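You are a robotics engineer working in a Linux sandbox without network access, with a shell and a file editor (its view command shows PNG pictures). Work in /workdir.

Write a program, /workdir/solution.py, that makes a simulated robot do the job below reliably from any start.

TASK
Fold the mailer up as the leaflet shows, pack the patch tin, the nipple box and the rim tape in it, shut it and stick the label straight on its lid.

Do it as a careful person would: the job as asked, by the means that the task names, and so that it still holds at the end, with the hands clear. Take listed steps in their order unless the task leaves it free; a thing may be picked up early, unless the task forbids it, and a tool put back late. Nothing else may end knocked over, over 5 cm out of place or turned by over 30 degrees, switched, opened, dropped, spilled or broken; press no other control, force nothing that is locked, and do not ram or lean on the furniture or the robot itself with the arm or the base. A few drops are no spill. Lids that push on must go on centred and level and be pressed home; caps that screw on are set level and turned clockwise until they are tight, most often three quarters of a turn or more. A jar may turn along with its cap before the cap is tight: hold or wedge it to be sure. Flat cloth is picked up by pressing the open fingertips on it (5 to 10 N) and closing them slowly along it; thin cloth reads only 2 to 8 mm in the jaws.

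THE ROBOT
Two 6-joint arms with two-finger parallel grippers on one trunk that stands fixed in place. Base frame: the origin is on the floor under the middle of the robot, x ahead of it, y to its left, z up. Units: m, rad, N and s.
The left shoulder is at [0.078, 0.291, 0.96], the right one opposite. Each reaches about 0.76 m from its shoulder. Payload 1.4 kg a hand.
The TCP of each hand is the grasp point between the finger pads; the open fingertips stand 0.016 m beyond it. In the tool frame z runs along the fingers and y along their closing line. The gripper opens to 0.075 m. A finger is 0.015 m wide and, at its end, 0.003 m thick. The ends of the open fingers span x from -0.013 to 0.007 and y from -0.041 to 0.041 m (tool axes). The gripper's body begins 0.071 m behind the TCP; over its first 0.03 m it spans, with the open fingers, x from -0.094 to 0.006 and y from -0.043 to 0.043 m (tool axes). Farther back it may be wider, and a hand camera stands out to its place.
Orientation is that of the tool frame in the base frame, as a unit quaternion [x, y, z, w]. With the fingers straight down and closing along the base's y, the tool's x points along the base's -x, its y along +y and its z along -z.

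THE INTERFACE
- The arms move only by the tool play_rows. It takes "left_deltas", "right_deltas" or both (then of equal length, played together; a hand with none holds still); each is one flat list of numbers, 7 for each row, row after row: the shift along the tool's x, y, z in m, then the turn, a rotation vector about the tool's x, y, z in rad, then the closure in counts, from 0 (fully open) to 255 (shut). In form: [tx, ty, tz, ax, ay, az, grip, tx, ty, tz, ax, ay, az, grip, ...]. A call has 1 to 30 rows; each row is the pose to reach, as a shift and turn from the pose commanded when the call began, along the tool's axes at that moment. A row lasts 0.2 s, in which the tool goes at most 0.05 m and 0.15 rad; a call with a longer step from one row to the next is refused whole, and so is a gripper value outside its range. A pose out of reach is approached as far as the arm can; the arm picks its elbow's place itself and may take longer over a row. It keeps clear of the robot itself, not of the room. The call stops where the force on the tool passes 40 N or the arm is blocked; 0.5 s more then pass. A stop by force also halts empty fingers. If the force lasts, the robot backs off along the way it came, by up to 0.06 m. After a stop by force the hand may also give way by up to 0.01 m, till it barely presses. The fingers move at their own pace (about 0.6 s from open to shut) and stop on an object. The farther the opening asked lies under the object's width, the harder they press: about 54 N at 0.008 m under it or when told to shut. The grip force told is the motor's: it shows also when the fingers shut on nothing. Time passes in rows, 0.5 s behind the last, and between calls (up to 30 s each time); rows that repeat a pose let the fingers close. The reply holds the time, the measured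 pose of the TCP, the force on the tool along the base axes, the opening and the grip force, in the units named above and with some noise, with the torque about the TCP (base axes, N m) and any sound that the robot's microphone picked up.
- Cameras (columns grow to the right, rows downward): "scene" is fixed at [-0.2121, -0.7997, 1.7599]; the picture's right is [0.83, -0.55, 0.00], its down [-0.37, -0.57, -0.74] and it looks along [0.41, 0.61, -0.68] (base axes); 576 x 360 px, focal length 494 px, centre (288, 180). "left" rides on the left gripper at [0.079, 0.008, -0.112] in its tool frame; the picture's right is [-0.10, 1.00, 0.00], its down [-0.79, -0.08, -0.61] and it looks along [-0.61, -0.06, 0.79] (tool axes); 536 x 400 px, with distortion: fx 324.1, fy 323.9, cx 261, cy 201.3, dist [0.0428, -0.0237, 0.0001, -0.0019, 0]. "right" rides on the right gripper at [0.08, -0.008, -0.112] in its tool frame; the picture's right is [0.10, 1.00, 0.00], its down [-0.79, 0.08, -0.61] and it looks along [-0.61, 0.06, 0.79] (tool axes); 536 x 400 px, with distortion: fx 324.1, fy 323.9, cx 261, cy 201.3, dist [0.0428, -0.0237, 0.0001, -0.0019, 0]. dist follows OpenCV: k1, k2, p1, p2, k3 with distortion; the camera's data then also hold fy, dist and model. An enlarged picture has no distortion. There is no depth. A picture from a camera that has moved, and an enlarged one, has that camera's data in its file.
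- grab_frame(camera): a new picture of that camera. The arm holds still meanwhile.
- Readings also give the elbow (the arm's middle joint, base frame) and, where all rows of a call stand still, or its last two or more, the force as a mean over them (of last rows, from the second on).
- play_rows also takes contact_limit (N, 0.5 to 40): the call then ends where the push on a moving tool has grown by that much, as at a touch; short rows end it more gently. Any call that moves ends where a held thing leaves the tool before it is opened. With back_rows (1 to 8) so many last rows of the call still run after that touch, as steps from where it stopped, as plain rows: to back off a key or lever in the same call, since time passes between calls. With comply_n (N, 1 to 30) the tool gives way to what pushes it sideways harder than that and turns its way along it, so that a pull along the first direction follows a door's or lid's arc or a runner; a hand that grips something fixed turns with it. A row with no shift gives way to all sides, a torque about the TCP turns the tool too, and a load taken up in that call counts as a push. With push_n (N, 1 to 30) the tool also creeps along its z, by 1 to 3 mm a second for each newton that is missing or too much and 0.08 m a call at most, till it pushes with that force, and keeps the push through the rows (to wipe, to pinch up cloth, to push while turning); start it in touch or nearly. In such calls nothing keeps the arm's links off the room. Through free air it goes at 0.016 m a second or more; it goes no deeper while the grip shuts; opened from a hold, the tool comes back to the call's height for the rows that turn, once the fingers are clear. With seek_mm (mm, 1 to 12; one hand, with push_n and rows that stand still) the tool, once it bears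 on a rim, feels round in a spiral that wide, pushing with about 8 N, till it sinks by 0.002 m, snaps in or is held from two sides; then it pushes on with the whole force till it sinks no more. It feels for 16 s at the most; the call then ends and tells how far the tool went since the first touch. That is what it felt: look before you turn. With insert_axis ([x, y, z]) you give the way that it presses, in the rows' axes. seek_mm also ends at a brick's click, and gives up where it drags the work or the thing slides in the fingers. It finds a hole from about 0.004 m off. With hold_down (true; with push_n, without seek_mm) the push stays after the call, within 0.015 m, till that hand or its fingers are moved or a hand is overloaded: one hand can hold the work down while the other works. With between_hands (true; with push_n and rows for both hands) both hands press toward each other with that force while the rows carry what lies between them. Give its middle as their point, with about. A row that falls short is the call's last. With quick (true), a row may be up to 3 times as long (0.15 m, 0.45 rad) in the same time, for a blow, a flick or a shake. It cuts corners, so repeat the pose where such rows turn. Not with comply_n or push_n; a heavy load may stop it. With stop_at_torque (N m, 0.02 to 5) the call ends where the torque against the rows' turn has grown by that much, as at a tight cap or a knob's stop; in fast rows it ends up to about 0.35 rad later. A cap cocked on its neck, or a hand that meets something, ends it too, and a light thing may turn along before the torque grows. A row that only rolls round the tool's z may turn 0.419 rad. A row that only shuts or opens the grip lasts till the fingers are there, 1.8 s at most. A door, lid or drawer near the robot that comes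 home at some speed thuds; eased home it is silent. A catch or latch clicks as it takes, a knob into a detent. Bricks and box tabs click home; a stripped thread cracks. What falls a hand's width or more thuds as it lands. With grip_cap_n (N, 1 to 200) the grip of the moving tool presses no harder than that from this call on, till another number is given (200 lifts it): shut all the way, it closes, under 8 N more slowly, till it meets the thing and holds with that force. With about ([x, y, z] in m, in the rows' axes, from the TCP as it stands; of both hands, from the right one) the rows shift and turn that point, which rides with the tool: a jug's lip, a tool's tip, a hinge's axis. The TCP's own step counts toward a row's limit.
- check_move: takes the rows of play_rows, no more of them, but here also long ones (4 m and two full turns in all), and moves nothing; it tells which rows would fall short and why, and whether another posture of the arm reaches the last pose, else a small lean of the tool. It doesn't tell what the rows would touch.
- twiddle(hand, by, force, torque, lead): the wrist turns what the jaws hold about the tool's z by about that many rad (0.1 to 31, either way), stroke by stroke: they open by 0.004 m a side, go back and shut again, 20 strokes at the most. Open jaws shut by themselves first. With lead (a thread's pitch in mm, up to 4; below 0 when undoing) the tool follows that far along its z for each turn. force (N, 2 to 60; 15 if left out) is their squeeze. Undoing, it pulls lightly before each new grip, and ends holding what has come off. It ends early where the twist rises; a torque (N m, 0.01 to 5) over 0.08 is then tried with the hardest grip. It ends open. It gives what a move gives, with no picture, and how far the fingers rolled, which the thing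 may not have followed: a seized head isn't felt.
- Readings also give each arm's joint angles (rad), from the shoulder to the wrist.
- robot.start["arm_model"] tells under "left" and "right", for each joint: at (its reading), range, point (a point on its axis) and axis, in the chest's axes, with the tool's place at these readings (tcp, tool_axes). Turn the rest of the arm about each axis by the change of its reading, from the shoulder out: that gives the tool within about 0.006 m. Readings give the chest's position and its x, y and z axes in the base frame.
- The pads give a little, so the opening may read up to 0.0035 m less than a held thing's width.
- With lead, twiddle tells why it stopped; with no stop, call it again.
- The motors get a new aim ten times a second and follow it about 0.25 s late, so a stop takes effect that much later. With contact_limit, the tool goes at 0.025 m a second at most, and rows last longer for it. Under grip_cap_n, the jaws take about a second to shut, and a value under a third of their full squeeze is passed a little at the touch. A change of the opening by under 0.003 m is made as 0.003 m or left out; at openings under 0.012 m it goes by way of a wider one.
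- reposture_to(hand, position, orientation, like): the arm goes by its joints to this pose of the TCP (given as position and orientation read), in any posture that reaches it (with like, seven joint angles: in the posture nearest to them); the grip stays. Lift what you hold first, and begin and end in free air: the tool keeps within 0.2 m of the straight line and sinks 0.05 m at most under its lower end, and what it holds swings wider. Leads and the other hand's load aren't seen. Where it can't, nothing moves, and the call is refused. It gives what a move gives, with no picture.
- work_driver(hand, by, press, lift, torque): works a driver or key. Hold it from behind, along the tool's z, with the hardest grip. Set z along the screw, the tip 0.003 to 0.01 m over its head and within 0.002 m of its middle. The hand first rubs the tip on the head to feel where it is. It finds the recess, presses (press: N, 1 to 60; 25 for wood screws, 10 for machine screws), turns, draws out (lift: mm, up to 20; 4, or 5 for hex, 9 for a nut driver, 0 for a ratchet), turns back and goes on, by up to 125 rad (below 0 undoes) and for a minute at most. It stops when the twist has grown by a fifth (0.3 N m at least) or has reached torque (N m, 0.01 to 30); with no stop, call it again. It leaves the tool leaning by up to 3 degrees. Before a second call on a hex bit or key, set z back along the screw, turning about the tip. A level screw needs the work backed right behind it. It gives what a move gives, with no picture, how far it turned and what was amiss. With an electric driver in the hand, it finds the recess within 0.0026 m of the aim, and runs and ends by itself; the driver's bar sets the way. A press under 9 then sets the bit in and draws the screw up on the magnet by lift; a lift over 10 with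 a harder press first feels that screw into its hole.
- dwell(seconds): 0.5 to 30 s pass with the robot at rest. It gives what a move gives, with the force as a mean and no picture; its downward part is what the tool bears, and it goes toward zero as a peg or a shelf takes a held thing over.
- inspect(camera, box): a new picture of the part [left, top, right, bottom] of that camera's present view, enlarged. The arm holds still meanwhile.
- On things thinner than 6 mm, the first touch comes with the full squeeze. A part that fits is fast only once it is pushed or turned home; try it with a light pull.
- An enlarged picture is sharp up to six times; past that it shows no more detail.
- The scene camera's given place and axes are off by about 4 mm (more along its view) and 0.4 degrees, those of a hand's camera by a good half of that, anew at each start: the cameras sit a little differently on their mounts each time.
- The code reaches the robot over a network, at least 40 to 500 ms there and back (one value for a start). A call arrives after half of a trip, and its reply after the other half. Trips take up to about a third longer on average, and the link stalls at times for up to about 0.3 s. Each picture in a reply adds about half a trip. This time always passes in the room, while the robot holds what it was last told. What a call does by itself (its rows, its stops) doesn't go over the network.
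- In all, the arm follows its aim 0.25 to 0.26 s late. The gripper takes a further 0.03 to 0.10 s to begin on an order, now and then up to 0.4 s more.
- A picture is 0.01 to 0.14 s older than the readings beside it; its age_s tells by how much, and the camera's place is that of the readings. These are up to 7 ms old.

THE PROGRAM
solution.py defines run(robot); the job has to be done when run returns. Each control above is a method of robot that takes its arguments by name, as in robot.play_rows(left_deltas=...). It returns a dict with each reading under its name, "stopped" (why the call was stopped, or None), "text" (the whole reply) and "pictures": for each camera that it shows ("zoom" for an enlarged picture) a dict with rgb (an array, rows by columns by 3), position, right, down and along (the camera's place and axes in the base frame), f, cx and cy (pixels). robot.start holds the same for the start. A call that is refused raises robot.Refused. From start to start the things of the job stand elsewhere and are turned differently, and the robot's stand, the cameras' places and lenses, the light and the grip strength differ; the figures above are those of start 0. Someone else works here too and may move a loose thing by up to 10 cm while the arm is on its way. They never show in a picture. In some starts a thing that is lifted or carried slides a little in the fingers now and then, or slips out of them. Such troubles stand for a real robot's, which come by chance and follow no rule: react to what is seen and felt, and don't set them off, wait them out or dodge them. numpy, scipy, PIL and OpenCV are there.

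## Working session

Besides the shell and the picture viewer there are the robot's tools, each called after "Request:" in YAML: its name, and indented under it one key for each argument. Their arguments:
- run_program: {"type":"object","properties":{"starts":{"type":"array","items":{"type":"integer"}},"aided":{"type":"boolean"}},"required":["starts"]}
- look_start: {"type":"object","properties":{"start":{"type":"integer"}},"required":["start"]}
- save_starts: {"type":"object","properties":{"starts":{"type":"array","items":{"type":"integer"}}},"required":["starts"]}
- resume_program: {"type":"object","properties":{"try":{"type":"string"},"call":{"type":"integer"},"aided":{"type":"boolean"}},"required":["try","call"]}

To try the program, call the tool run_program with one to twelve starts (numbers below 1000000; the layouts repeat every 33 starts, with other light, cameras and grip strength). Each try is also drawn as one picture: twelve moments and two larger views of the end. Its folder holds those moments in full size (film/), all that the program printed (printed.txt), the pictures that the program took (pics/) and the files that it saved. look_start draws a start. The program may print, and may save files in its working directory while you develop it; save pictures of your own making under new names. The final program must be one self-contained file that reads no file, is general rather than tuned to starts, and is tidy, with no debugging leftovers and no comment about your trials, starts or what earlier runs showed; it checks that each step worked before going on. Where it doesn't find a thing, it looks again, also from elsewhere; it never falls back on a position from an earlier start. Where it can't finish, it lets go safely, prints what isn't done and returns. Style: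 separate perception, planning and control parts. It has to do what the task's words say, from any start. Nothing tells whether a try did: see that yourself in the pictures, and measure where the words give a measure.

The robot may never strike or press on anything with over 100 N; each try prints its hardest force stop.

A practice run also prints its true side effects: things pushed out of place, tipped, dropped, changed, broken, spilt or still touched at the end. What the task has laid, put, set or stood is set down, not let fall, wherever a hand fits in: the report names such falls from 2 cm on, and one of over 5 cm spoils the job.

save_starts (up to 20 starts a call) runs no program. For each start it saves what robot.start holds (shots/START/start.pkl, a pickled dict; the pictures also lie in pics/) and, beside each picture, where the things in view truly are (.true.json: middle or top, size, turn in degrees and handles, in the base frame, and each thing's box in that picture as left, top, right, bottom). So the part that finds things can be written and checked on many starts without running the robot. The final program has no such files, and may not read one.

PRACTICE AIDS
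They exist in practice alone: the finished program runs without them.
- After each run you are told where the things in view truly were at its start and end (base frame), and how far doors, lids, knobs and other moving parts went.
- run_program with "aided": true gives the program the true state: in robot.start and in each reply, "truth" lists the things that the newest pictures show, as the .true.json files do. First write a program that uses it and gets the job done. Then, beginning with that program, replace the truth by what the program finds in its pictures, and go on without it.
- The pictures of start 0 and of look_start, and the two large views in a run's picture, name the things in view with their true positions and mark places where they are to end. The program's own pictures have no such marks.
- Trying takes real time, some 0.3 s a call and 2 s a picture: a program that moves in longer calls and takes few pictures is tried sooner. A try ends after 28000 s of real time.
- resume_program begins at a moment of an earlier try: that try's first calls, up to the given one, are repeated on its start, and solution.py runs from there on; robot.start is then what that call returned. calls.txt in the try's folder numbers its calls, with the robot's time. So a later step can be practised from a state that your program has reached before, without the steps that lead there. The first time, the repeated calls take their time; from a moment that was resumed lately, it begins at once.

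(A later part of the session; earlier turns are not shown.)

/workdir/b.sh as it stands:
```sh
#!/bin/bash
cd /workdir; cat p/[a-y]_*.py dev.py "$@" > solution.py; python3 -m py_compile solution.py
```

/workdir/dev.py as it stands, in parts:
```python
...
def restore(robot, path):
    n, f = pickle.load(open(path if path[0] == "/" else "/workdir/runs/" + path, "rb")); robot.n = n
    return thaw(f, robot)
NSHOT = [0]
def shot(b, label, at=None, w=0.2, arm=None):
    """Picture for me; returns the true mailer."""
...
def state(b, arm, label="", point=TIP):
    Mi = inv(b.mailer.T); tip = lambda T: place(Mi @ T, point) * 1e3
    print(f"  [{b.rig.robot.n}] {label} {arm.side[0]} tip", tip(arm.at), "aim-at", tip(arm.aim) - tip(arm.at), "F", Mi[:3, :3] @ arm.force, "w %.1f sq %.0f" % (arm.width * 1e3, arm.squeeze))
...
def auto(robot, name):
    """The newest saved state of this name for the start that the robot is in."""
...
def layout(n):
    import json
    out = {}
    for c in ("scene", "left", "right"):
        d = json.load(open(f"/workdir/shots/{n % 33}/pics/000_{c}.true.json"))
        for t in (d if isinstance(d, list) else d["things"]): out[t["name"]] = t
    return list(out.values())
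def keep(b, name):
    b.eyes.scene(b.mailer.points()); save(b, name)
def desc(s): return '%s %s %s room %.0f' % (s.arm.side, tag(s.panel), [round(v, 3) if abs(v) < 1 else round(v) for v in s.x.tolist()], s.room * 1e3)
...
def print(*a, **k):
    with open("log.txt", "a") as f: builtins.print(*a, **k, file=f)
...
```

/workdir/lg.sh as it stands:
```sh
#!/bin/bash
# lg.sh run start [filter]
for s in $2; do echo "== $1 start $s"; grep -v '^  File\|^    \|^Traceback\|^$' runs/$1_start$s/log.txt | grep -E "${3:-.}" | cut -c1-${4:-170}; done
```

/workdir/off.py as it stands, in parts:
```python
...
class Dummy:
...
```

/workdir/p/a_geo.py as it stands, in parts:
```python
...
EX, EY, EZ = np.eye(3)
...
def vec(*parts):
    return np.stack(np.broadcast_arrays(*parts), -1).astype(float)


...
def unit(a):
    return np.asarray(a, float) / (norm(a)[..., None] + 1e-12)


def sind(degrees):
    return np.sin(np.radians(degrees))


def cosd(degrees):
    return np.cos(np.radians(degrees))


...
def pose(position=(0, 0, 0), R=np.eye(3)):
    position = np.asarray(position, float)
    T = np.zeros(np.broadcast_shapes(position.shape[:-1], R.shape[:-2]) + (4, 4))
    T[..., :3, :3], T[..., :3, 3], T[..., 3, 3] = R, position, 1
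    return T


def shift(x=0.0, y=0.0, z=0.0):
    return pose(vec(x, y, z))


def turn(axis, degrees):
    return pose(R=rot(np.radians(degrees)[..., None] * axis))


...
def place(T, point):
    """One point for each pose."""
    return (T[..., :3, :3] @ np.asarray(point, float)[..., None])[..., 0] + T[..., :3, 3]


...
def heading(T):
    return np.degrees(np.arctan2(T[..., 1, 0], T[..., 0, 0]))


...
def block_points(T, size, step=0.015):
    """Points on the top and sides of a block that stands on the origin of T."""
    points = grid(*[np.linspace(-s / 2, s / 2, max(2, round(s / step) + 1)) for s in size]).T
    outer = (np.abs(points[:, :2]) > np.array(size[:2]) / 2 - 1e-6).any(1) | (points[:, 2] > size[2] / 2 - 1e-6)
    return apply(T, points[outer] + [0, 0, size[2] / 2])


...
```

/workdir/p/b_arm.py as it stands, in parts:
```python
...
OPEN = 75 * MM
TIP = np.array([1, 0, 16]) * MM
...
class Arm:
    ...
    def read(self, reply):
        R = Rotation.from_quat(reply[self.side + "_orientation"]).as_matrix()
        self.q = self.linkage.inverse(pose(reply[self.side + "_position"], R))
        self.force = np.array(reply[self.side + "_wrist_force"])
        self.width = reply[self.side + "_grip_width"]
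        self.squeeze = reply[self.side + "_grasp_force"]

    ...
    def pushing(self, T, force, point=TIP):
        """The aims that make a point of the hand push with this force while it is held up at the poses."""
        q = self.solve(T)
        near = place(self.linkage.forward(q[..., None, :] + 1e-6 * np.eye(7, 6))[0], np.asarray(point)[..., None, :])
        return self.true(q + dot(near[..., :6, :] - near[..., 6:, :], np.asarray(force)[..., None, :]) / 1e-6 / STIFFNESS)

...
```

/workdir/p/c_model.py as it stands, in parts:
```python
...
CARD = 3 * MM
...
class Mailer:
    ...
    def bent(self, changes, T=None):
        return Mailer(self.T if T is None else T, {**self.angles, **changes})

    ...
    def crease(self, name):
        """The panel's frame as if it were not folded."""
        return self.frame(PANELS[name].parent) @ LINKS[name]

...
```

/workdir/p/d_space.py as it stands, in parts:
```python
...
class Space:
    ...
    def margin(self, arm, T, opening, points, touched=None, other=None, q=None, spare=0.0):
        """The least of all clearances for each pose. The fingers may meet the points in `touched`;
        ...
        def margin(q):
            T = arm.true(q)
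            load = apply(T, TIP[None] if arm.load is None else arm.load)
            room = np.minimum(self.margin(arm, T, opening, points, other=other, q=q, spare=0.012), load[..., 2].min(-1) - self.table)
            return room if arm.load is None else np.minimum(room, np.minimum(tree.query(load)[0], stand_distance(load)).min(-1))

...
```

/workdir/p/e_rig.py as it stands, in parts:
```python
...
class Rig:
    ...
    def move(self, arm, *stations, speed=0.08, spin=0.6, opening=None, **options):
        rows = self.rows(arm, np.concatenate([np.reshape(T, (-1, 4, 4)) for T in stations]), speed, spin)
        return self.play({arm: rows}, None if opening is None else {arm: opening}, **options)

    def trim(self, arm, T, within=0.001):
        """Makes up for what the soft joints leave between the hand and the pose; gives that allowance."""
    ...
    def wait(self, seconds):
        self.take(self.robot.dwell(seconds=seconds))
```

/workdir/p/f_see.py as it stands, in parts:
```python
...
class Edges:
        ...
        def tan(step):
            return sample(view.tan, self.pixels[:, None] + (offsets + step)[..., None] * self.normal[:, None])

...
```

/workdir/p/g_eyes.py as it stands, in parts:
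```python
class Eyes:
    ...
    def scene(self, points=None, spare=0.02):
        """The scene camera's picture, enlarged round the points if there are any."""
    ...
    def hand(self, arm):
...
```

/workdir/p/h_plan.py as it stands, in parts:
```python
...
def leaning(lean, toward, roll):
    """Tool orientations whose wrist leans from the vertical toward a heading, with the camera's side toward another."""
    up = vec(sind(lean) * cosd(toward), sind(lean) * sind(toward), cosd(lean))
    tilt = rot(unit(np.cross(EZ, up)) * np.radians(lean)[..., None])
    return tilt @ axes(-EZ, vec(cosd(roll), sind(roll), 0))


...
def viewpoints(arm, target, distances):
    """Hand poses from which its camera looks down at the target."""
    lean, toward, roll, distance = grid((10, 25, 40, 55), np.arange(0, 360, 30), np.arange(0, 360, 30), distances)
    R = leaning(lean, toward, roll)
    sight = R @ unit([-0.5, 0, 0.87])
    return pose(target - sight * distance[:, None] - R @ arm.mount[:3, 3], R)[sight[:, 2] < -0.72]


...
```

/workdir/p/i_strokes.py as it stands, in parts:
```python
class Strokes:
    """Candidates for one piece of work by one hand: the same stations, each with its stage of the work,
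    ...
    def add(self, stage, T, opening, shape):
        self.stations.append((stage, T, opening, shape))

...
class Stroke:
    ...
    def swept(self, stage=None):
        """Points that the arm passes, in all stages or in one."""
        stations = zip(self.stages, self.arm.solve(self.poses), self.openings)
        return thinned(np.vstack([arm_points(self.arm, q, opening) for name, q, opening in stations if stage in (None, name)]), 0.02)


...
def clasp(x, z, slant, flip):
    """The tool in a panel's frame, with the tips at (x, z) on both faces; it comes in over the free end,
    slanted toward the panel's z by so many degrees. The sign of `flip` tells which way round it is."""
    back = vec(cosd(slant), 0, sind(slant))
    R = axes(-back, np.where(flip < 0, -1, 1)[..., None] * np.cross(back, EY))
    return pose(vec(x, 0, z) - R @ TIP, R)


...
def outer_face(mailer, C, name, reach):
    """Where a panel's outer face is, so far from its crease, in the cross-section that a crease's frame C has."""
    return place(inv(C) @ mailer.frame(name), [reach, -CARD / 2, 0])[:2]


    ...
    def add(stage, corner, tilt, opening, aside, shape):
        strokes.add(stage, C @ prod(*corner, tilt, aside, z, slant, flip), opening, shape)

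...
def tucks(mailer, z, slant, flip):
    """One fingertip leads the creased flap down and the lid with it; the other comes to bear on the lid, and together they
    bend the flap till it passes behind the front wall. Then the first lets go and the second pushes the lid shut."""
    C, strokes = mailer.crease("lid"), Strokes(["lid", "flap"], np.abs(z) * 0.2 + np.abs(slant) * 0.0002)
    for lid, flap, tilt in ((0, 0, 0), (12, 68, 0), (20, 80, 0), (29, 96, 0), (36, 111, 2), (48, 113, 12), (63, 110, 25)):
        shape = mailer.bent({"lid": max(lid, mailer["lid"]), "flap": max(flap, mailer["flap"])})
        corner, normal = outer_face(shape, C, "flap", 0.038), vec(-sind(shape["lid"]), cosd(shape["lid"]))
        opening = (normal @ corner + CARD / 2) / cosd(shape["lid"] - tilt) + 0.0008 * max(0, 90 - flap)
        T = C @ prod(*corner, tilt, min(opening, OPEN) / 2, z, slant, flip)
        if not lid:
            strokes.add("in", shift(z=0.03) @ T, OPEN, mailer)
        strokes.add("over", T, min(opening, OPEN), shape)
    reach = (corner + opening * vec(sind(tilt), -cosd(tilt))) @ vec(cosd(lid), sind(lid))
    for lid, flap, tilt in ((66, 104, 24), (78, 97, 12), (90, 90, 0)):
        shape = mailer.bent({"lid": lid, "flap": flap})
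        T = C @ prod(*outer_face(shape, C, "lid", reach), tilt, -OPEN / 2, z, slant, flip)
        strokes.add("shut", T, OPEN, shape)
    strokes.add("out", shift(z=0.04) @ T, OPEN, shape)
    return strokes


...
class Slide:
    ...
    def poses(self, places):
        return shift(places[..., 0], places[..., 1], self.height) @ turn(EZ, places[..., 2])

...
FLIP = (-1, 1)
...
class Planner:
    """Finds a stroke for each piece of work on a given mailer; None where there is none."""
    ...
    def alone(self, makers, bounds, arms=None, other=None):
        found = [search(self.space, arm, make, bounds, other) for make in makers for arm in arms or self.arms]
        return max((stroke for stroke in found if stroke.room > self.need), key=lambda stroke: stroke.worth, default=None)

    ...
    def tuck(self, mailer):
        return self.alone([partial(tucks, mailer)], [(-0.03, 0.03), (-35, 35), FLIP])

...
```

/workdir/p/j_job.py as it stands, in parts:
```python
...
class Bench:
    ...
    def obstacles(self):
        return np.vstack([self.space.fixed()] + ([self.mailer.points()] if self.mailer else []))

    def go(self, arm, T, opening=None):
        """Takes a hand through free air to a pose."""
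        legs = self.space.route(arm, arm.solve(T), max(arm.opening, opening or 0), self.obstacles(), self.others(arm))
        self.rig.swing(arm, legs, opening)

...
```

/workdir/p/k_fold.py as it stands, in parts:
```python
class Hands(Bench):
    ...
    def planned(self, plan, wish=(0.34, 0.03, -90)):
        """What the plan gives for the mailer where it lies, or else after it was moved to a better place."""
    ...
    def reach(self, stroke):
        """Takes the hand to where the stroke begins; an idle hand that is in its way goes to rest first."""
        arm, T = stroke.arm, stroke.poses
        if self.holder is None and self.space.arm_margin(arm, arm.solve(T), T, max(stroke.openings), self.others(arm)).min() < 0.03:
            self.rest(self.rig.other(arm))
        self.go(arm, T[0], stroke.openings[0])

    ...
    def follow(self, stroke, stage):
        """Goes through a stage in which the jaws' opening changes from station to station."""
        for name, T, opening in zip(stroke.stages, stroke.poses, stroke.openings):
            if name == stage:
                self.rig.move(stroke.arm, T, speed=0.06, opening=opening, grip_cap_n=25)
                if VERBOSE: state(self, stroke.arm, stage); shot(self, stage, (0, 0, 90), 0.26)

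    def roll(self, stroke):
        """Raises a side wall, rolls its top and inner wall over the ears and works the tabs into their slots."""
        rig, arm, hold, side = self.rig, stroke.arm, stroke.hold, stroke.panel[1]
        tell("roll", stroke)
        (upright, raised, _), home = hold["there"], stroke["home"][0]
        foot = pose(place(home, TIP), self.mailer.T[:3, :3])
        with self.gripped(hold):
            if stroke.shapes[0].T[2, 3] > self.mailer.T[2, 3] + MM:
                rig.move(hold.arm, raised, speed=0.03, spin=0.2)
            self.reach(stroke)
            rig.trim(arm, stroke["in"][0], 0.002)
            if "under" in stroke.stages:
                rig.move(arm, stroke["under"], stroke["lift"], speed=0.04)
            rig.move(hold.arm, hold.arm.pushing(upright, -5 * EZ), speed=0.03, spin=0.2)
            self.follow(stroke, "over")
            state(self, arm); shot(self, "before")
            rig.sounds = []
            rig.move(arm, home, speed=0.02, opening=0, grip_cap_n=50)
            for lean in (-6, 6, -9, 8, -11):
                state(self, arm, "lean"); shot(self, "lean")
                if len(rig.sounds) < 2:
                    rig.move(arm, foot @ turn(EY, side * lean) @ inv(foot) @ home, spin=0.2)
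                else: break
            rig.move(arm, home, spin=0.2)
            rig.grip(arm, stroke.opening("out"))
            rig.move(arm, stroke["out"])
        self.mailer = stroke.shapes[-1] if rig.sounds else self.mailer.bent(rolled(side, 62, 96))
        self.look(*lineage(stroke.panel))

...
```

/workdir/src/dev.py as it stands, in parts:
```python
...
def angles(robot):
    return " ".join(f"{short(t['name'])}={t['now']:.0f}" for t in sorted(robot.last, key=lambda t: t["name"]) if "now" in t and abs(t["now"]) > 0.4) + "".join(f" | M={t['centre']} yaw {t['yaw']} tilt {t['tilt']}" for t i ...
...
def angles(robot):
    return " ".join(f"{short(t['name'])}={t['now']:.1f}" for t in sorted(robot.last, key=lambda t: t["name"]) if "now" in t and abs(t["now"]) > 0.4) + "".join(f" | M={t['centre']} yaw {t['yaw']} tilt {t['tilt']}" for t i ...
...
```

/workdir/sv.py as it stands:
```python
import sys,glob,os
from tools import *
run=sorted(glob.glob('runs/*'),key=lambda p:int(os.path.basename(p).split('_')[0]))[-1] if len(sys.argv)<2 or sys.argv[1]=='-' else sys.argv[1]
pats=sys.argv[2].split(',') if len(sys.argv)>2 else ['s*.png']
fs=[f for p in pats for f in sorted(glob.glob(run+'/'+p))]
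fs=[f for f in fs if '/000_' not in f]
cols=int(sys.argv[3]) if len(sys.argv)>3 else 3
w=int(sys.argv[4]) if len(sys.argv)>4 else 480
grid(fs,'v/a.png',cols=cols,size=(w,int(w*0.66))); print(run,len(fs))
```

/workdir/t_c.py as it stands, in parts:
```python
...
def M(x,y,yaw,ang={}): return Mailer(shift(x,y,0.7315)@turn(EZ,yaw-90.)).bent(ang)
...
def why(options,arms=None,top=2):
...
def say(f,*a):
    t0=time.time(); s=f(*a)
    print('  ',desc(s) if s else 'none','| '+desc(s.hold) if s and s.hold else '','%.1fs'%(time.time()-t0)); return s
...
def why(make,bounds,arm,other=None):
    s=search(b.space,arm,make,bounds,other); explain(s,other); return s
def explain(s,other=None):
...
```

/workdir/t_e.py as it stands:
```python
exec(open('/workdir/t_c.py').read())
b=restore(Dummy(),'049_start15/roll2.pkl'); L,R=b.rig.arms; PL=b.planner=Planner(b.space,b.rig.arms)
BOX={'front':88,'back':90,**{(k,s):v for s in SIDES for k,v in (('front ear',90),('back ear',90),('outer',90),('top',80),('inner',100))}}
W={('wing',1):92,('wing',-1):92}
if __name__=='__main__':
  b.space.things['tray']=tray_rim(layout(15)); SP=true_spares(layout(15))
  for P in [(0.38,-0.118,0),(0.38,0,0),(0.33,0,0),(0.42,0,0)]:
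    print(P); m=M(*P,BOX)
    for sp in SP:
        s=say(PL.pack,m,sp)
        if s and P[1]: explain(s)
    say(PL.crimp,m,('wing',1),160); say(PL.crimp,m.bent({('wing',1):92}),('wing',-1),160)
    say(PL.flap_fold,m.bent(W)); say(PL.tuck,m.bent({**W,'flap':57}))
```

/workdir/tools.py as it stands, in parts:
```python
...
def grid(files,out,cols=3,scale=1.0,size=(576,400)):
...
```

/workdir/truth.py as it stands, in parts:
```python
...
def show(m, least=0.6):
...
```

```bash
cd /workdir && ./lg.sh 051 15 . 200 | sed 's/ \(fe\|be\|o\|t\|i\)[LR]=[0-9]*//g; s/ \(front\|back\)=[0-9]*//g' | cut -c1-150; ls runs/051_start15/s*.png | wc -l; python3 sv.py runs/051_start15 's2[5-9]*.png,s3*.png,s4*.png' 5 380
```

```text
== 051 start 15
from /workdir/runs/050_start15/packed.pkl
lead right wR [0.448, -46, 0.991] room 21 at 383.2,-116.6,-0.6 lid=-2 wR=96 wL=-1
grip left front [0.028, 45, 0.096] room 13 
  [444] led r tip [ 74.2  10.2 125.1] aim-at [-5.6  0.4  0.7] F [ 2.1 -0.6 -2.3] w 2.3 sq 29
  [445] led: true wR=96 at 378.6,-119.7,-0.4 
[457] t=914 s2: at 381.2,-117.9,-0.5 wR=54 0.64 
crimp right wR [0.0, -30, -0.348] room 19 
grip left front [0.053, 14, 0.406] room 16 
  [466] over r tip [113.7  59.7 136.3] aim-at [-0.8  1.2  1.1] F [ 1.6  4.  -1. ] w 53.4 sq 0
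  [467] over: true wR=53 at 379.2,-118.8,-0.0 
  [468] over r tip [103.1  52.8 136.7] aim-at [-0.9  0.5  0.9] F [ 2.4  2.1 -0.7] w 57.3 sq 0
  [469] over: true wR=60 at 379.2,-118.8,-0.0 
  [470] over r tip [ 88.1  46.9 136. ] aim-at [-1.3  0.3  1.7] F [1.5 0.2 0.6] w 57.3 sq 0
  [471] over: true wR=82 at 379.2,-118.9,-0.0 
  [472] over r tip [ 72.3  40.  135.5] aim-at [-1.9  1.2  2.4] F [ 2.6  1.2 -1.5] w 50.3 sq 0
  [473] over: true wR=102 at 379.5,-117.9,0.2 
  [474] over r tip [ 58.1  40.9 136.1] aim-at [-1.6  0.5  1.8] F [ 3.8  2.4 -1.5] w 39.4 sq 1
  [475] over: true wR=119 at 380.4,-116.4,0.5 
  [476] over r tip [ 47.4  45.6 135.8] aim-at [-1.5 -0.3  2. ] F [ 4.1  3.2 -2. ] w 27.7 sq 1
  [477] over: true wR=138 at 379.9,-113.1,1.0 
  [478] over r tip [ 42.3  51.6 135.9] aim-at [-2.8 -0.8  1.8] F [ 4.   1.7 -0.8] w 17.5 sq 2
  [479] over: true wR=154 at 380.8,-109.4,2.1 
[490] t=971 s10: at 382.8,-108.8,1.2 lid=-3 wR=92 0.69 
lead left wL [0.67, 43, -0.666] room 28 at 382.8,-108.8,1.2 lid=-1 wR=89 wL=96
grip right front [-0.048, -32, -0.964] room 8 
  [498] led l tip [-71.7  12.5 139.2] aim-at [-0.3  1.3  0.6] F [-3.4 -2.4  0.9] w 2.3 sq 29
  [499] led: true wL=95 at 380.9,-110.5,1.1 
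[511] t=1008 s12: at 383.1,-108.7,0.8 wR=91 wL=51 0.68 
crimp left wL [0.0, 16, -1] room 18 
grip right front [-0.052, -4, -0.349] room 12 
  [518] over l tip [-112.7   58.4  137.6] aim-at [ 0.3  1.  -0.1] F [-1.4 -1.8  1.6] w 52.3 sq 0
  [519] over: true wR=89 wL=51 at 379.8,-110.0,0.8 
  [520] over l tip [-101.    50.9  135.8] aim-at [0.1 0.4 1.7] F [-0.4  0.7 -0.8] w 57.3 sq 0
  [521] over: true wR=89 wL=57 at 379.9,-110.0,0.8 
  [522] over l tip [-86.7  44.7 135.9] aim-at [1.1 0.6 1.5] F [-1.8 -2.2  0.7] w 57.3 sq 0
  [523] over: true wR=89 wL=78 at 379.9,-110.0,0.8 
  [524] over l tip [-70.4  39.5 135.5] aim-at [ 1.3 -0.2  1.9] F [-2.9 -2.  -0.2] w 49.9 sq 0
  [525] over: true wR=89 wL=99 at 379.6,-111.3,0.4 
  [526] over l tip [-56.7  38.8 134.6] aim-at [1.4 0.6 2.8] F [-3.5 -0.6  2.4] w 39.0 sq 0
  [527] over: true wL=118 at 379.7,-112.3,0.4 
  [528] over l tip [-46.6  42.9 135.1] aim-at [2.  0.4 2.3] F [-4.  -4.4  0.8] w 28.5 sq 0
  [529] over: true wR=89 wL=135 at 379.7,-114.0,-0.2 
  [530] over l tip [-39.5  48.3 135.3] aim-at [1.3 0.5 2.1] F [-1.8 -2.5  0.3] w 17.5 sq 1
  [531] over: true wR=89 wL=156 at 380.0,-114.6,-0.6 
[542] t=1054 s20: at 381.3,-113.6,-0.3 flap=-4 wR=88 wL=91 0.67 
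SAVED wings after call 543 t=1054
lead left flap [0.372, -43, -0.181] room 18 at 381.3,-113.6,-0.3 lid=-20 flap=106 wR=89 wL=90
grip right front [-0.032, -50, -0.323] room 6 
  [554] led l tip [-22.1  41.7 180.6] aim-at [ -3.5   1.9 -10.3] F [-0.4 -1.8  4.8] w 2.3 sq 29
  [555] led: true lid=-9 flap=100 wR=89 wL=90 at 380.6,-116.6,-0.7 
[567] t=1099 s22: at 381.9,-115.1,-0.8 flap=60 wR=90 wL=91 0.67 
SAVED flap after call 568 t=1099
tuck right lid [0.0, 10, 0.19] room 11 
  [570] over r tip [  1.   59.2 203.8] aim-at [-0.9  0.9 -0.2] F [-2.3  3.6  0.7] w 74.9 sq 0
  [571] over: true flap=61 wR=89 wL=90 at 379.9,-116.2,-0.6 
  [572] over r tip [ -0.4  26.2 187.7] aim-at [ 0.5 -2.2 -0. ] F [-1.   2.7  1.4] w 54.2 sq 0
  [573] over: true lid=10 flap=72 wR=89 wL=90 at 379.9,-116.3,-0.6 
  [574] over r tip [  0.1   8.1 170.3] aim-at [ 0.1 -1.9  0. ] F [-1.8  2.9  1.8] w 50.3 sq 0
  [575] over: true lid=19 flap=84 wR=89 wL=90 at 379.9,-116.3,-0.6 
  [576] over r tip [  1.1  -8.1 147.8] aim-at [-1.   2.5  0. ] F [-2.1  3.5  3.8] w 46.4 sq 0
  [577] over: true lid=31 flap=94 wR=89 wL=90 at 379.9,-116.3,-0.6 
  [578] over r tip [  1.6 -13.6 131.7] aim-at [-1.5  6.9 -0.7] F [-0.4 -0.9  3.8] w 44.1 sq 1
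  [579] over: true lid=39 flap=103 wR=89 wL=90 at 379.9,-116.3,-0.6 
  [580] over r tip [  2.2 -19.4 114.6] aim-at [-2.   3.7  0.7] F [-0.9  1.2  2.8] w 44.5 sq 2
  [581] over: true lid=52 flap=106 wR=89 wL=90 at 383.8,-115.7,-0.6 
  [582] over r tip [  1.  -24.9  95.4] aim-at [-0.9 -0.1 -0.1] F [ 0.3 -0.6  3.1] w 48.0 sq 1
  [583] over: true lid=65 flap=95 wR=89 wL=90 at 391.0,-115.2,-0.8 
  [584] shut r tip [ -0.1 -35.   89.1] aim-at [ 0.3 -4.  -2.2] F [-0.1  0.7  3.3] w 74.9 sq 1
  [585] shut: true lid=65 flap=78 wR=89 wL=90 at 391.6,-115.2,-1.1 
  [586] shut r tip [ -0.  -41.2  83.5] aim-at [ 0.2 -4.8 -2.3] F [ 2.  -1.9  2. ] w 74.9 sq 0
  [587] shut: true lid=75 flap=61 wR=89 wL=90 at 391.7,-115.2,-1.0 
  [588] shut r tip [  0.5 -44.   77.2] aim-at [-0.4 -4.3 -2.1] F [ 0.8 -3.3  5.4] w 74.9 sq 0
  [589] shut: true lid=86 flap=54 wR=89 wL=90 at 391.7,-115.2,-1.0 
[594] t=1129 s33: at 388.7,-116.8,-2.6 lid=46 flap=55 wR=93 wL=92 0.65 WRONG
SAVED tucked after call 595 t=1129
33
runs/051_start15 9
```

View /workdir/v/a.png

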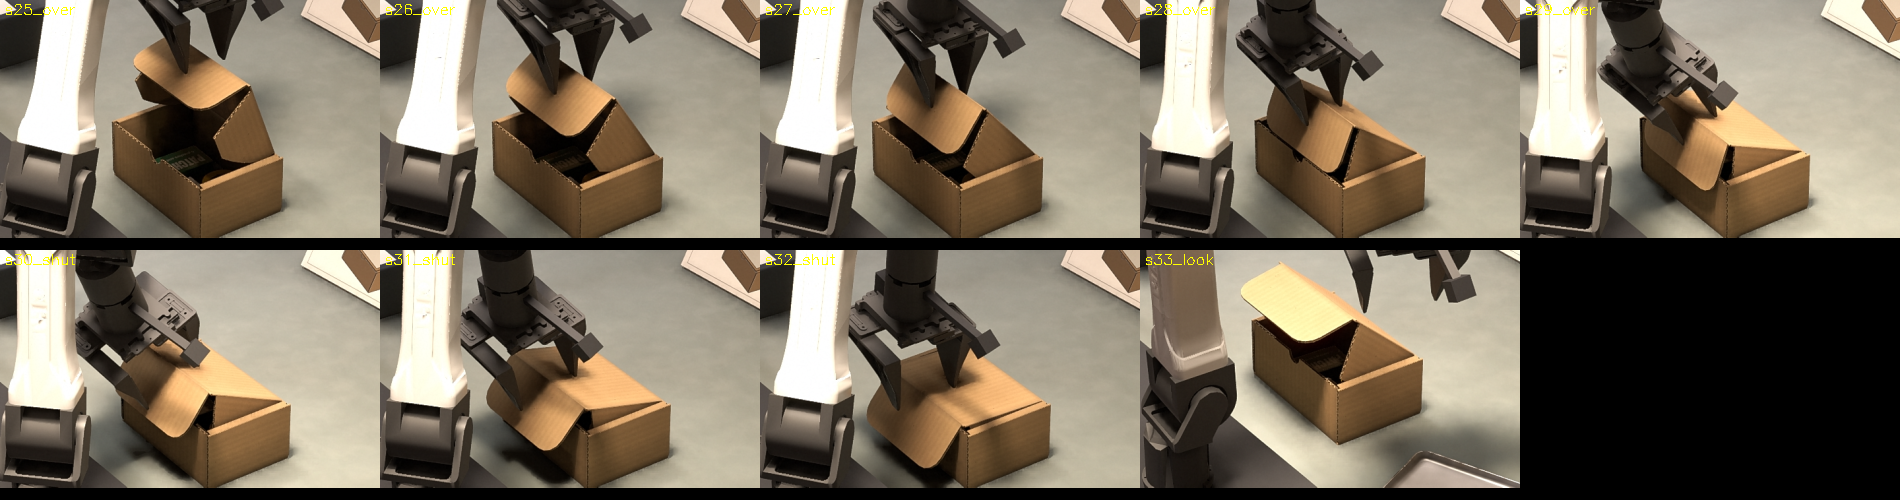

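```bash
cd /workdir; ls v pics | head -80; python3 -c "
from tools import *
grid([f'shots/{n}/pics/000_left.png' for n in (0,3,15,7,21,28)],'v/a.png',cols=3,size=(536,400))"
```

```text
pics:

v:
a.png
b.png
rect.png
top.png
```

View /workdir/v/a.png

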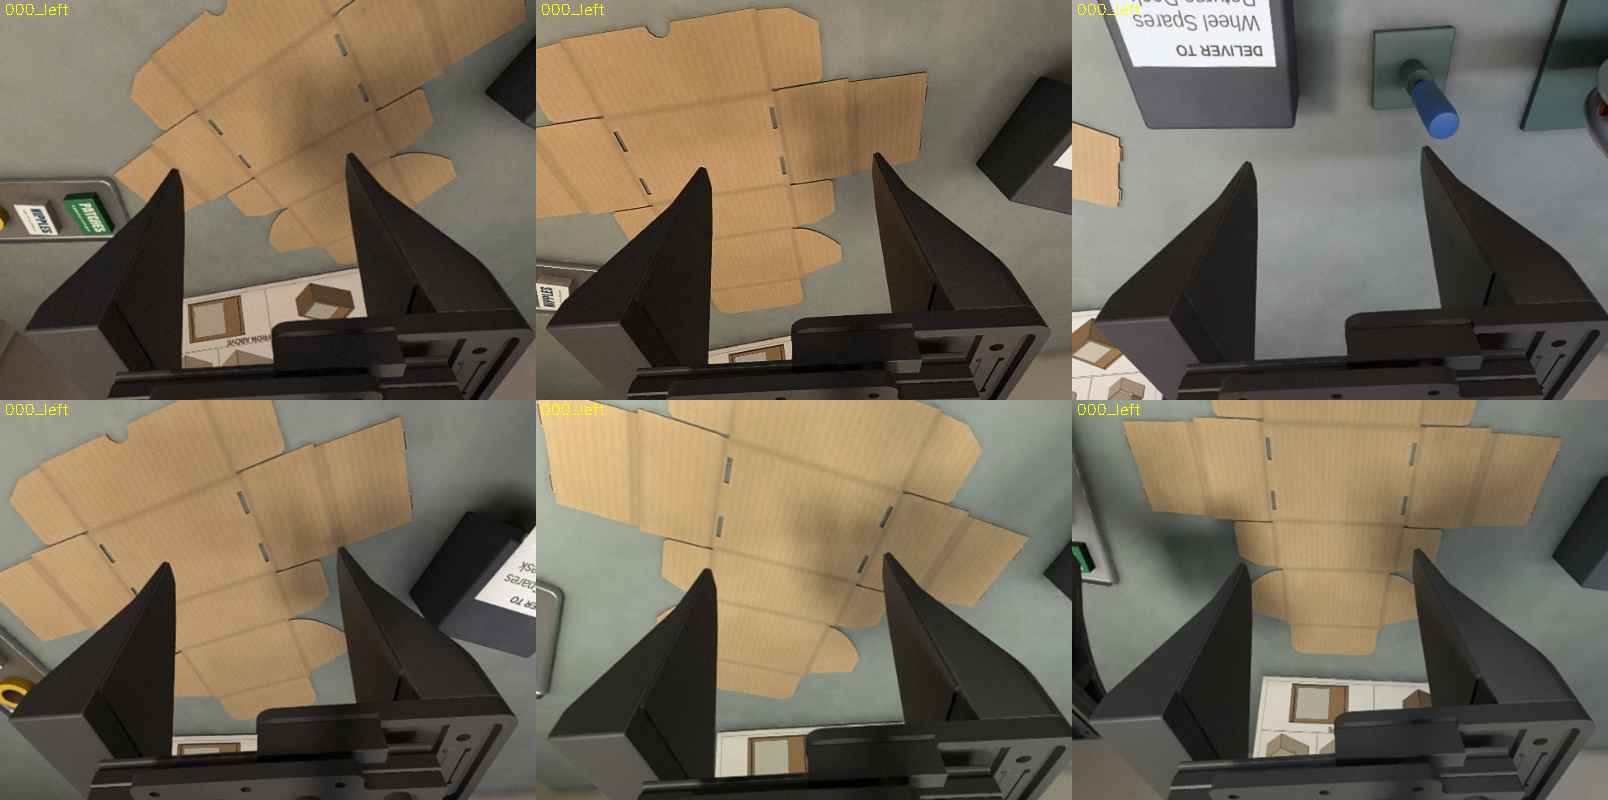

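```bash
cd /workdir && cat > x/lab.py <<'EOF'

HANG = 0.024
SHEET = pose(R=np.array([[0, 0, -1], [-1, 0, 0], [0, 1, 0.0]]))
def peels(mailer, lip, tilt, z, slant, flip, depth=0.014):
    """The jaws take the label's free end, which they bend up by the tilt, and peel it off the feeder's lip."""
    grip = clasp(HANG - depth + 0.004 * np.abs(sind(slant)), z, slant, flip)
    C, strokes = lip @ SHEET, Strokes([None], 0.0002 * tilt + 0.0001 * np.abs(slant) + 0.2 * np.abs(z))
    T = C @ shift(HANG) @ turn(EZ, tilt) @ shift(-HANG, depth * np.tan(np.radians(tilt)) / 2) @ grip
    strokes.add("in", T @ shift(z=-0.035), 0.036, mailer)
    strokes.add("over", T, 0.036, mailer)
    T = C @ turn(EZ, tilt) @ grip
    strokes.add("there", T, 0.0, mailer)
    strokes.add("up", shift(z=0.08) @ T, 0.0, mailer)
    return strokes
def true_lip(truth):
    t = [t for t in truth if t["name"] == "label"][0]
    return shift(*t["centre"]) @ turn(EZ, t["yaw"]) @ shift(0, -0.022, 0)
def feeder_points(lip):
    return block_points(lip @ shift(0, 0.059, -0.075), (0.12, 0.118, 0.075), 0.01)
EOF
cat > t_f.py <<'EOF'
exec(open('/workdir/t_e.py').read().split("if __name__")[0]); exec(open('x/lab.py').read())
m=M(0.38,-0.1,0,{**BOX,**W,'lid':90,'flap':90})
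for n in range(33):
    tr=layout(n)
    if not any(t['name']=='label' for t in tr): print(n,'none'); continue
    lip=true_lip(tr); b.space.things={'feeder':feeder_points(lip)}
    out=[]
    for lo,hi,sl in ((0,25,60),(25,45,20),(45,60,10),(60,75,10)):
        s=PL.alone([partial(peels,m,lip)],[(lo,hi),(-0.02,0.02),(-sl,sl),FLIP])
        out.append('%s t%.0f z%.0f s%.0f f%+.0f r%.0f'%(s.arm.side[0],s.x[0],s.x[1]*1e3,s.x[2],np.sign(s.x[3]),s.room*1e3) if s else '-')
    print(n,(lip[:2,3]*1e3).round(),'%.0f'%(heading(lip)+90),' | '.join('%-26s'%o for o in out))
EOF
python3 t_f.py
```

```text
0 [335. 504.] -34 l t13 z-1 s-0 f-1 r10      | l t25 z-0 s0 f-1 r10       | l t45 z-0 s-0 f-1 r8       | -                         
1 [406. 460.] 22 l t11 z0 s35 f-1 r10       | l t27 z-0 s1 f-1 r10       | l t45 z0 s-0 f-1 r8        | -                         
2 [474. 325.] -10 r t1 z0 s-30 f+1 r10       | l t25 z0 s0 f-1 r10        | l t45 z0 s-0 f-1 r8        | -                         
3 [402. 425.] -25 l t15 z-0 s0 f-1 r10       | l t25 z-0 s0 f-1 r10       | l t45 z0 s0 f-1 r8         | -                         
4 [242. 409.] 4 -                          | l t45 z20 s20 f-1 r5       | -                          | -                         
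5 [335. 339.] 20 l t25 z0 s-44 f+1 r9       | l t33 z0 s-10 f+1 r9       | l t45 z0 s-0 f+1 r8        | -                         
6 [428. 324.] 6 r t0 z-0 s-27 f+1 r10      | l t26 z-0 s-6 f+1 r10      | l t45 z0 s-0 f-1 r8        | -                         
7 [434. 444.] -23 l t10 z-0 s-2 f-1 r10      | l t25 z-0 s0 f-1 r10       | l t45 z0 s0 f-1 r8         | -                         
8 [467. 424.] 16 l t23 z-0 s-7 f+1 r10      | l t25 z0 s-0 f+1 r10       | l t45 z0 s-0 f-1 r8        | -                         
9 [328. 360.] -4 l t24 z18 s50 f-1 r6       | l t32 z0 s16 f-1 r9        | l t45 z0 s0 f-1 r8         | -                         
10 [278. 403.] -17 l t25 z20 s32 f-1 r10      | l t45 z-0 s6 f-1 r8        | l t45 z-0 s5 f-1 r8        | -                         
11 [297. 330.] -6 -                          | l t45 z15 s8 f-1 r6        | l t46 z0 s4 f-1 r8         | -                         
12 [316. 420.] 6 l t22 z16 s49 f-1 r6       | l t39 z-0 s0 f-1 r8        | l t45 z0 s0 f-1 r8         | -                         
13 [446. 358.] 8 r t0 z0 s-23 f+1 r11       | l t25 z-0 s9 f-1 r10       | l t45 z0 s-0 f-1 r8        | -                         
14 [318. 322.] 25 l t25 z-0 s-46 f+1 r7      | l t38 z-0 s-2 f+1 r8       | l t45 z0 s-0 f+1 r8        | -                         
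15 [310. 329.] -3 -                          | l t42 z0 s9 f-1 r8         | l t45 z0 s6 f-1 r8         | -                         
16 [377. 483.] 7 l t16 z0 s9 f-1 r10        | l t25 z-0 s0 f-1 r10       | l t45 z0 s-0 f-1 r8        | -                         
17 [284. 330.] -12 -                          | l t45 z17 s20 f-1 r6       | l t53 z-0 s-0 f-1 r6       | -                         
18 none
19 [361. 433.] -26 l t17 z0 s6 f-1 r10        | l t25 z0 s6 f-1 r10        | l t45 z0 s0 f-1 r8         | -                         
20 [442. 273.] 24 r t0 z0 s-4 f+1 r10        | l t25 z0 s-0 f+1 r10       | l t45 z-0 s0 f+1 r8        | -                         
21 [384. 465.] -18 l t17 z0 s2 f-1 r10        | l t25 z-0 s0 f-1 r10       | l t45 z0 s0 f-1 r8         | -                         
22 [387. 254.] 37 r t7 z-0 s-11 f+1 r10      | l t25 z0 s-0 f+1 r10       | r t45 z0 s-0 f-1 r8        | -                         
23 [458. 229.] 8 r t0 z-0 s-14 f+1 r11      | l t25 z0 s-0 f+1 r10       | l t45 z0 s-0 f-1 r8        | -                         
24 [296. 489.] 7 l t14 z-0 s33 f-1 r10      | l t36 z0 s1 f-1 r9         | l t45 z0 s0 f-1 r8         | -                         
25 [361. 419.] 32 r t0 z-10 s-26 f+1 r10     | l t26 z-0 s-16 f+1 r11     | l t45 z-0 s0 f+1 r8        | -                         
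26 [241. 422.] -1 l t24 z20 s39 f-1 r5       | l t42 z3 s20 f-1 r8        | l t45 z16 s10 f-1 r8       | -                         
27 [348. 357.] -18 l t16 z0 s38 f-1 r10       | l t30 z-0 s1 f-1 r10       | l t45 z0 s0 f-1 r8         | -                         
28 [368. 506.] -13 l t16 z0 s0 f-1 r10        | l t25 z-0 s0 f-1 r10       | l t45 z0 s0 f-1 r8         | -                         
29 [338. 422.] 15 r t25 z-2 s-60 f-1 r8      | l t30 z-0 s17 f-1 r10      | l t45 z0 s0 f-1 r8         | -                         
30 [422. 484.] -19 l t11 z-0 s-3 f-1 r10      | l t25 z-0 s0 f-1 r10       | l t45 z0 s0 f-1 r8         | -                         
31 [310. 451.] -4 l t19 z0 s35 f-1 r10       | l t36 z0 s0 f-1 r9         | l t45 z0 s0 f-1 r8         | -                         
32 [413. 340.] -37 l t16 z-0 s-0 f-1 r10      | l t25 z-0 s0 f-1 r10       | l t45 z0 s0 f-1 r8         | -                         
```

```bash
cd /workdir && python3 - <<'EOF'
def sub(path, old, new, count=1):
    s=open(path).read(); assert old in s, (path, old[:60]); open(path,'w').write(s.replace(old,new,count))
sub('p/i_strokes.py','''    for lid, flap, tilt in ((0, 0, 0), (12, 68, 0), (20, 80, 0), (29, 96, 0), (36, 111, 2), (48, 113, 12), (63, 110, 25)):
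        shape = mailer.bent({"lid": max(lid, mailer["lid"]), "flap": max(flap, mailer["flap"])})
        corner, normal = outer_face(shape, C, "flap", 0.038), vec(-sind(shape["lid"]), cosd(shape["lid"]))
        opening = (normal @ corner + CARD / 2) / cosd(shape["lid"] - tilt) + 0.0008 * max(0, 90 - flap)
''','''    for lid, flap, tilt in ((0, 0, 0), (12, 68, 0), (20, 82, 0), (27, 97, 0), (32, 111, 0), (37, 124, 2), (50, 123, 12), (64, 117, 25)):
        shape = mailer.bent({"lid": max(lid, mailer["lid"]), "flap": max(flap, mailer["flap"])})
        corner, normal = outer_face(shape, C, "flap", 0.045), vec(-sind(shape["lid"]), cosd(shape["lid"]))
        opening = (normal @ corner + CARD / 2) / cosd(shape["lid"] - tilt) + 0.0004 * max(0, 110 - flap)
''')
sub('p/k_fold.py','''        self.follow(stroke, "over")
        self.follow(stroke, "shut")
        rig.move(arm, stroke["out"])
''','''        over = stroke["over"]
        hinge = unit(self.mailer.crease("lid")[:3, 3] - place(over, TIP))
        stroke.poses[1:1 + len(over)] = arm.pushing(over, hinge * np.array([0, 1, 2, 3.5, 4, 3, 1, 0])[:, None])
        self.follow(stroke, "over")
        self.follow(stroke, "shut")
        for force in (4, 8, 14):
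            rig.move(arm, arm.pushing(stroke["shut"][-1], -force * EZ), speed=0.02)
            state(self, arm, "press"); shot(self, "press", (0, 0, 90), 0.26)
        rig.wait(3)
        rig.move(arm, stroke["shut"][-1], stroke["out"])
''')
EOF
cat x/lab.py > x/k3.py; cat >> x/k3.py <<'EOF'

def lshot(b, label, P, arm=None, w=0.09):
    NSHOT[0] += 1
    v = b.eyes.hand(arm) if arm else b.eyes.scene(P[None], w)
    cv2.imwrite(f"s{NSHOT[0]:02d}_{label}.png", v.rgb[:, :, ::-1])
    print("   ", label, [(t["centre"], t["size"], t["yaw"], t["tilt"], t["foot_top_z"]) for t in b.rig.robot.last if t["name"] == "label"])

@guarded
def run(robot):
    global VERBOSE
    if robot.start["time"] > 500:
        b = auto(robot, "flap"); b.mailer.angles.update(BOX); VERBOSE = True
        b.tuck(b.planned(Planner.tuck, (0.38, 0, -90))); keep(b, "tucked"); return
    b = auto(robot, "cal"); rig = b.rig; L, R = rig.arms
    lip = true_lip(layout(b.start_no)); b.space.things["feeder"] = feeder_points(lip); P = lip[:3, 3]
    s = b.planner.alone([partial(peels, b.mailer, lip)], [(45, 50), (-0.005, 0.005), (-8, 8), FLIP], [L]); print(desc(s))
    # the right hand looks on from the side
    T = viewpoints(R, P, (0.2, 0.25)); lean, toward, roll, d = grid((10, 25, 40, 55), np.arange(0, 360, 30), np.arange(0, 360, 30), (0.26, 0.3))
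    Rr = leaning(lean, toward, roll); sight = Rr @ unit([-0.5, 0, 0.87]); T = pose(P + [0, 0, 0.03] - sight * d[:, None] - Rr @ R.mount[:3, 3], Rr)
    ok = b.space.margin(R, T, OPEN, b.obstacles(), other=s.swept()) > 0.015
    b.go(R, T[ok][np.argmax(sight[ok] @ [0, 1, 0.3])], OPEN)
    def both(name): state(b, L, name); lshot(b, name, place(L.at, TIP), R); lshot(b, name, place(L.at, TIP))
    b.reach(s); rig.trim(L, s["in"][0], 0.002); both("in"); lshot(b, "in", P, L)
    rig.move(L, s["over"], speed=0.03); both("over")
    rig.move(L, s["there"], speed=0.015, opening=0, grip_cap_n=20); rig.wait(1); both("shut")
    for k in range(1, 6):
        rig.move(L, pose(k * place(pose(R=lip[:3, :3]), [0, 0.006, 0.018])) @ s["there"][0], speed=0.03); both("up%d" % k)
    lshot(b, "up", P, L); keep(b, "peeled")
EOF
./b.sh x/k3.py; python3 - <<'EOF'
exec(open('/workdir/t_e.py').read().split("if __name__")[0])
b=restore(Dummy(),'051_start15/flap.pkl'); PL=b.planner=Planner(b.space,b.rig.arms); b.mailer.angles.update(BOX); s=say(PL.tuck,b.mailer); explain(s); print(np.round(s.openings,3))
EOF
```

```text
   none  2.1sTraceback (most recent call last):
  File "<stdin>", line 2, in <module>
  File "<string>", line 36, in explain
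AttributeError: 'NoneType' object has no attribute 'arm'
```

Request:
resume_program:
  try: "039_start15"
  call: 40
  aided: true

```text
start 15: the program ran to its end; ended at 71 s after 1 calls; force stops 0; side effects: none; picture: runs/052_start15/film.png
truly, at the start (base frame, m): mailer middle [0.409, -0.049, 0.731], turned -115.0 degrees; patch tin middle [0.408, -0.476, 0.742], turned -153.0 degrees; mailer inside top [0.413, -0.051, 0.733], turned -115.0 degrees; nipple box middle [0.379, -0.41, 0.742], turned -162.0 degrees; rim tape middle [0.354, -0.34, 0.742], turned -157.0 degrees; label middle [0.332, 0.328, 0.805], turned -93.0 degrees; blue nipple driver middle [0.412, 0.49, 0.796], turned -90.0 degrees; label feeder middle [0.369, 0.326, 0.767], turned -93.0 degrees; driver holder middle [0.41, 0.49, 0.753], turned -90.0 degrees; mailer right inner wall middle [0.323, -0.234, 0.731], turned to 0.0 degrees (shut 90.0, open 0.0); spares tray middle [0.38, -0.407, 0.736], turned -157.0 degrees; mailer right wall top middle [0.339, -0.199, 0.731], turned to 0.0 degrees (shut 90.0, open 0.0); plug rack middle [0.285, 0.53, 0.741], turned -90.0 degrees; mailer right outer wall middle [0.356, -0.163, 0.731], turned to -0.0 degrees (shut 90.0, open 0.0); mailer right back ear middle [0.446, -0.188, 0.731], turned to 0.0 degrees (shut 90.0, open 0.0); mailer right front ear middle [0.28, -0.11, 0.731], turned to -0.0 degrees (shut 90.0, open 0.0)
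truly, at the end (base frame, m): mailer middle [0.409, -0.049, 0.731], turned -115.0 degrees; patch tin middle [0.408, -0.476, 0.742], turned -153.0 degrees; mailer inside top [0.413, -0.051, 0.733], turned -115.0 degrees; nipple box middle [0.379, -0.41, 0.742], turned -162.0 degrees; rim tape middle [0.354, -0.34, 0.742], turned -157.0 degrees; label middle [0.332, 0.328, 0.805], turned -93.0 degrees; label feeder middle [0.369, 0.326, 0.767], turned -93.0 degrees; mailer left front ear middle [0.373, 0.089, 0.731], turned to -0.0 degrees (shut 90.0, open 0.0); mailer front wall middle [0.325, -0.01, 0.731], turned to 0.0 degrees (shut 90.0, open 0.0); mailer left wall top middle [0.479, 0.1, 0.731], turned to 0.0 degrees (shut 90.0, open 0.0); mailer left outer wall middle [0.462, 0.064, 0.731], turned to -0.0 degrees (shut 90.0, open 0.0); mailer left inner wall middle [0.496, 0.136, 0.731], turned to 0.0 degrees (shut 90.0, open 0.0); rim plug middle [0.267, 0.476, 0.752], turned -90.0 degrees; rim plug middle [0.303, 0.476, 0.752], turned -90.0 degrees; rim plug middle [0.267, 0.512, 0.752], turned -90.0 degrees; rim plug middle [0.303, 0.512, 0.752], turned -90.0 degrees
truly, parts that move: mailer right inner wall turns from 90 (shut) to 0 (open) degrees: 0 at the start, 0 to 0 on the way, 0 at the end; mailer right wall top turns from 90 (shut) to 0 (open) degrees: 0 at the start, 0 to 0 on the way, 0 at the end; mailer right outer wall turns from 90 (shut) to 0 (open) degrees: -0 at the start, -0 to -0 on the way, -0 at the end; mailer right back ear turns from 90 (shut) to 0 (open) degrees: 0 at the start, 0 to 0 on the way, 0 at the end; mailer right front ear turns from 90 (shut) to 0 (open) degrees: -0 at the start, -0 to -0 on the way, -0 at the end;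 mailer front wall turns from 90 (shut) to 0 (open) degrees: 0 at the start, 0 to 0 on the way, 0 at the end; mailer left front ear turns from 90 (shut) to 0 (open) degrees: -0 at the start, -0 to -0 on the way, -0 at the end; mailer left outer wall turns from 90 (shut) to 0 (open) degrees: -0 at the start, -0 to -0 on the way, -0 at the end
FAILED Stopped('out of reach')
real 6 s, cpu 1 s
```

```bash
cd /workdir && ./lg.sh 052 15 . 300; ls runs/*/cal.pkl | tail; cat runs/052_start15/calls.txt | tail -3 | cut -c1-200; python3 - <<'EOF'
exec(open('/workdir/t_e.py').read().split("if __name__")[0])
b=restore(Dummy(),'051_start15/flap.pkl'); PL=b.planner=Planner(b.space,b.rig.arms); b.mailer.angles.update(BOX); L,R=b.rig.arms
print(show(b.mailer))
for arm in (L,R): s=why(partial(tucks,b.mailer),[(-0.03, 0.03), (-35, 35), FLIP],arm); print(np.round(s.openings,3))
EOF
```

```text
== 052 start 15
from /workdir/runs/039_start15/cal.pkl
left None [45, -0.0, 6, -0.84] room 8
  [41] TEXT right hand out of reach, approached as far as the arm can: row 21 (row 21: the arm would meet the other arm; short by 0.009 m and 0.0 rad)
<run_path>.Stopped: out of reach
runs/036_start0/cal.pkl
runs/036_start15/cal.pkl
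runs/036_start23/cal.pkl
runs/036_start28/cal.pkl
runs/036_start4/cal.pkl
runs/036_start6/cal.pkl
runs/039_start0/cal.pkl
runs/039_start15/cal.pkl
runs/039_start23/cal.pkl
runs/039_start4/cal.pkl
39 63.9 s grab_frame
40 64.6 s inspect
41 70.6 s play_rows
at 381.9,-115.1,-0.8 front=88 back=90 lid=1 flap=56 feR=90 beR=90 wR=89 oR=90 tR=80 iR=100 feL=90 beL=90 wL=90 oL=90 tL=80 iL=100
    left lid [-0.03, -35, -0.105] room 2 cost 0.013 ['joint2@in0 2', 'own@in0 2', 'front@shut9 3', 'wL@over7 19']
[0.075 0.075 0.06  0.06  0.057 0.052 0.048 0.051 0.054 0.075 0.075 0.075 0.075]
    right lid [-0.002, 11, -0.775] room 4 cost 0.003 ['front@shut9 4', 'joint5@shut9 11', 'own@out12 17', 'wR@over6 18']
[0.075 0.075 0.06  0.06  0.057 0.052 0.048 0.051 0.054 0.075 0.075 0.075 0.075]
```

```bash
cd /workdir && sed -i 's/((66, 104, 24), (78, 97, 12), (90, 90, 0))/((66, 104, 13), (78, 97, 5), (90, 90, 0))/' p/i_strokes.py && python3 - <<'EOF'
s=open('x/k3.py').read()
s=s.replace('''    b.go(R, T[ok][np.argmax(sight[ok] @ [0, 1, 0.3])], OPEN)
''','''    b.reach(s); b.go(R, T[ok][np.argmax(sight[ok] @ [0, 1, 0.3])], OPEN)
''').replace("b.reach(s); rig.trim(L","rig.trim(L")
open('x/k3.py','w').write(s)
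exec(open('/workdir/t_e.py').read().split("if __name__")[0])
b=restore(Dummy(),'051_start15/flap.pkl'); PL=b.planner=Planner(b.space,b.rig.arms); b.mailer.angles.update(BOX); L,R=b.rig.arms
s=say(PL.tuck,b.mailer); explain(s)
EOF
./b.sh x/k3.py
```

```text
   right lid [-0.001, 10, -0.773] room 12  2.1s
    right lid [-0.001, 10, -0.773] room 12 cost 0.002 ['joint5@over8 12', 'own@over8 12', 'front@shut9 12', 'wR@over6 19']
```

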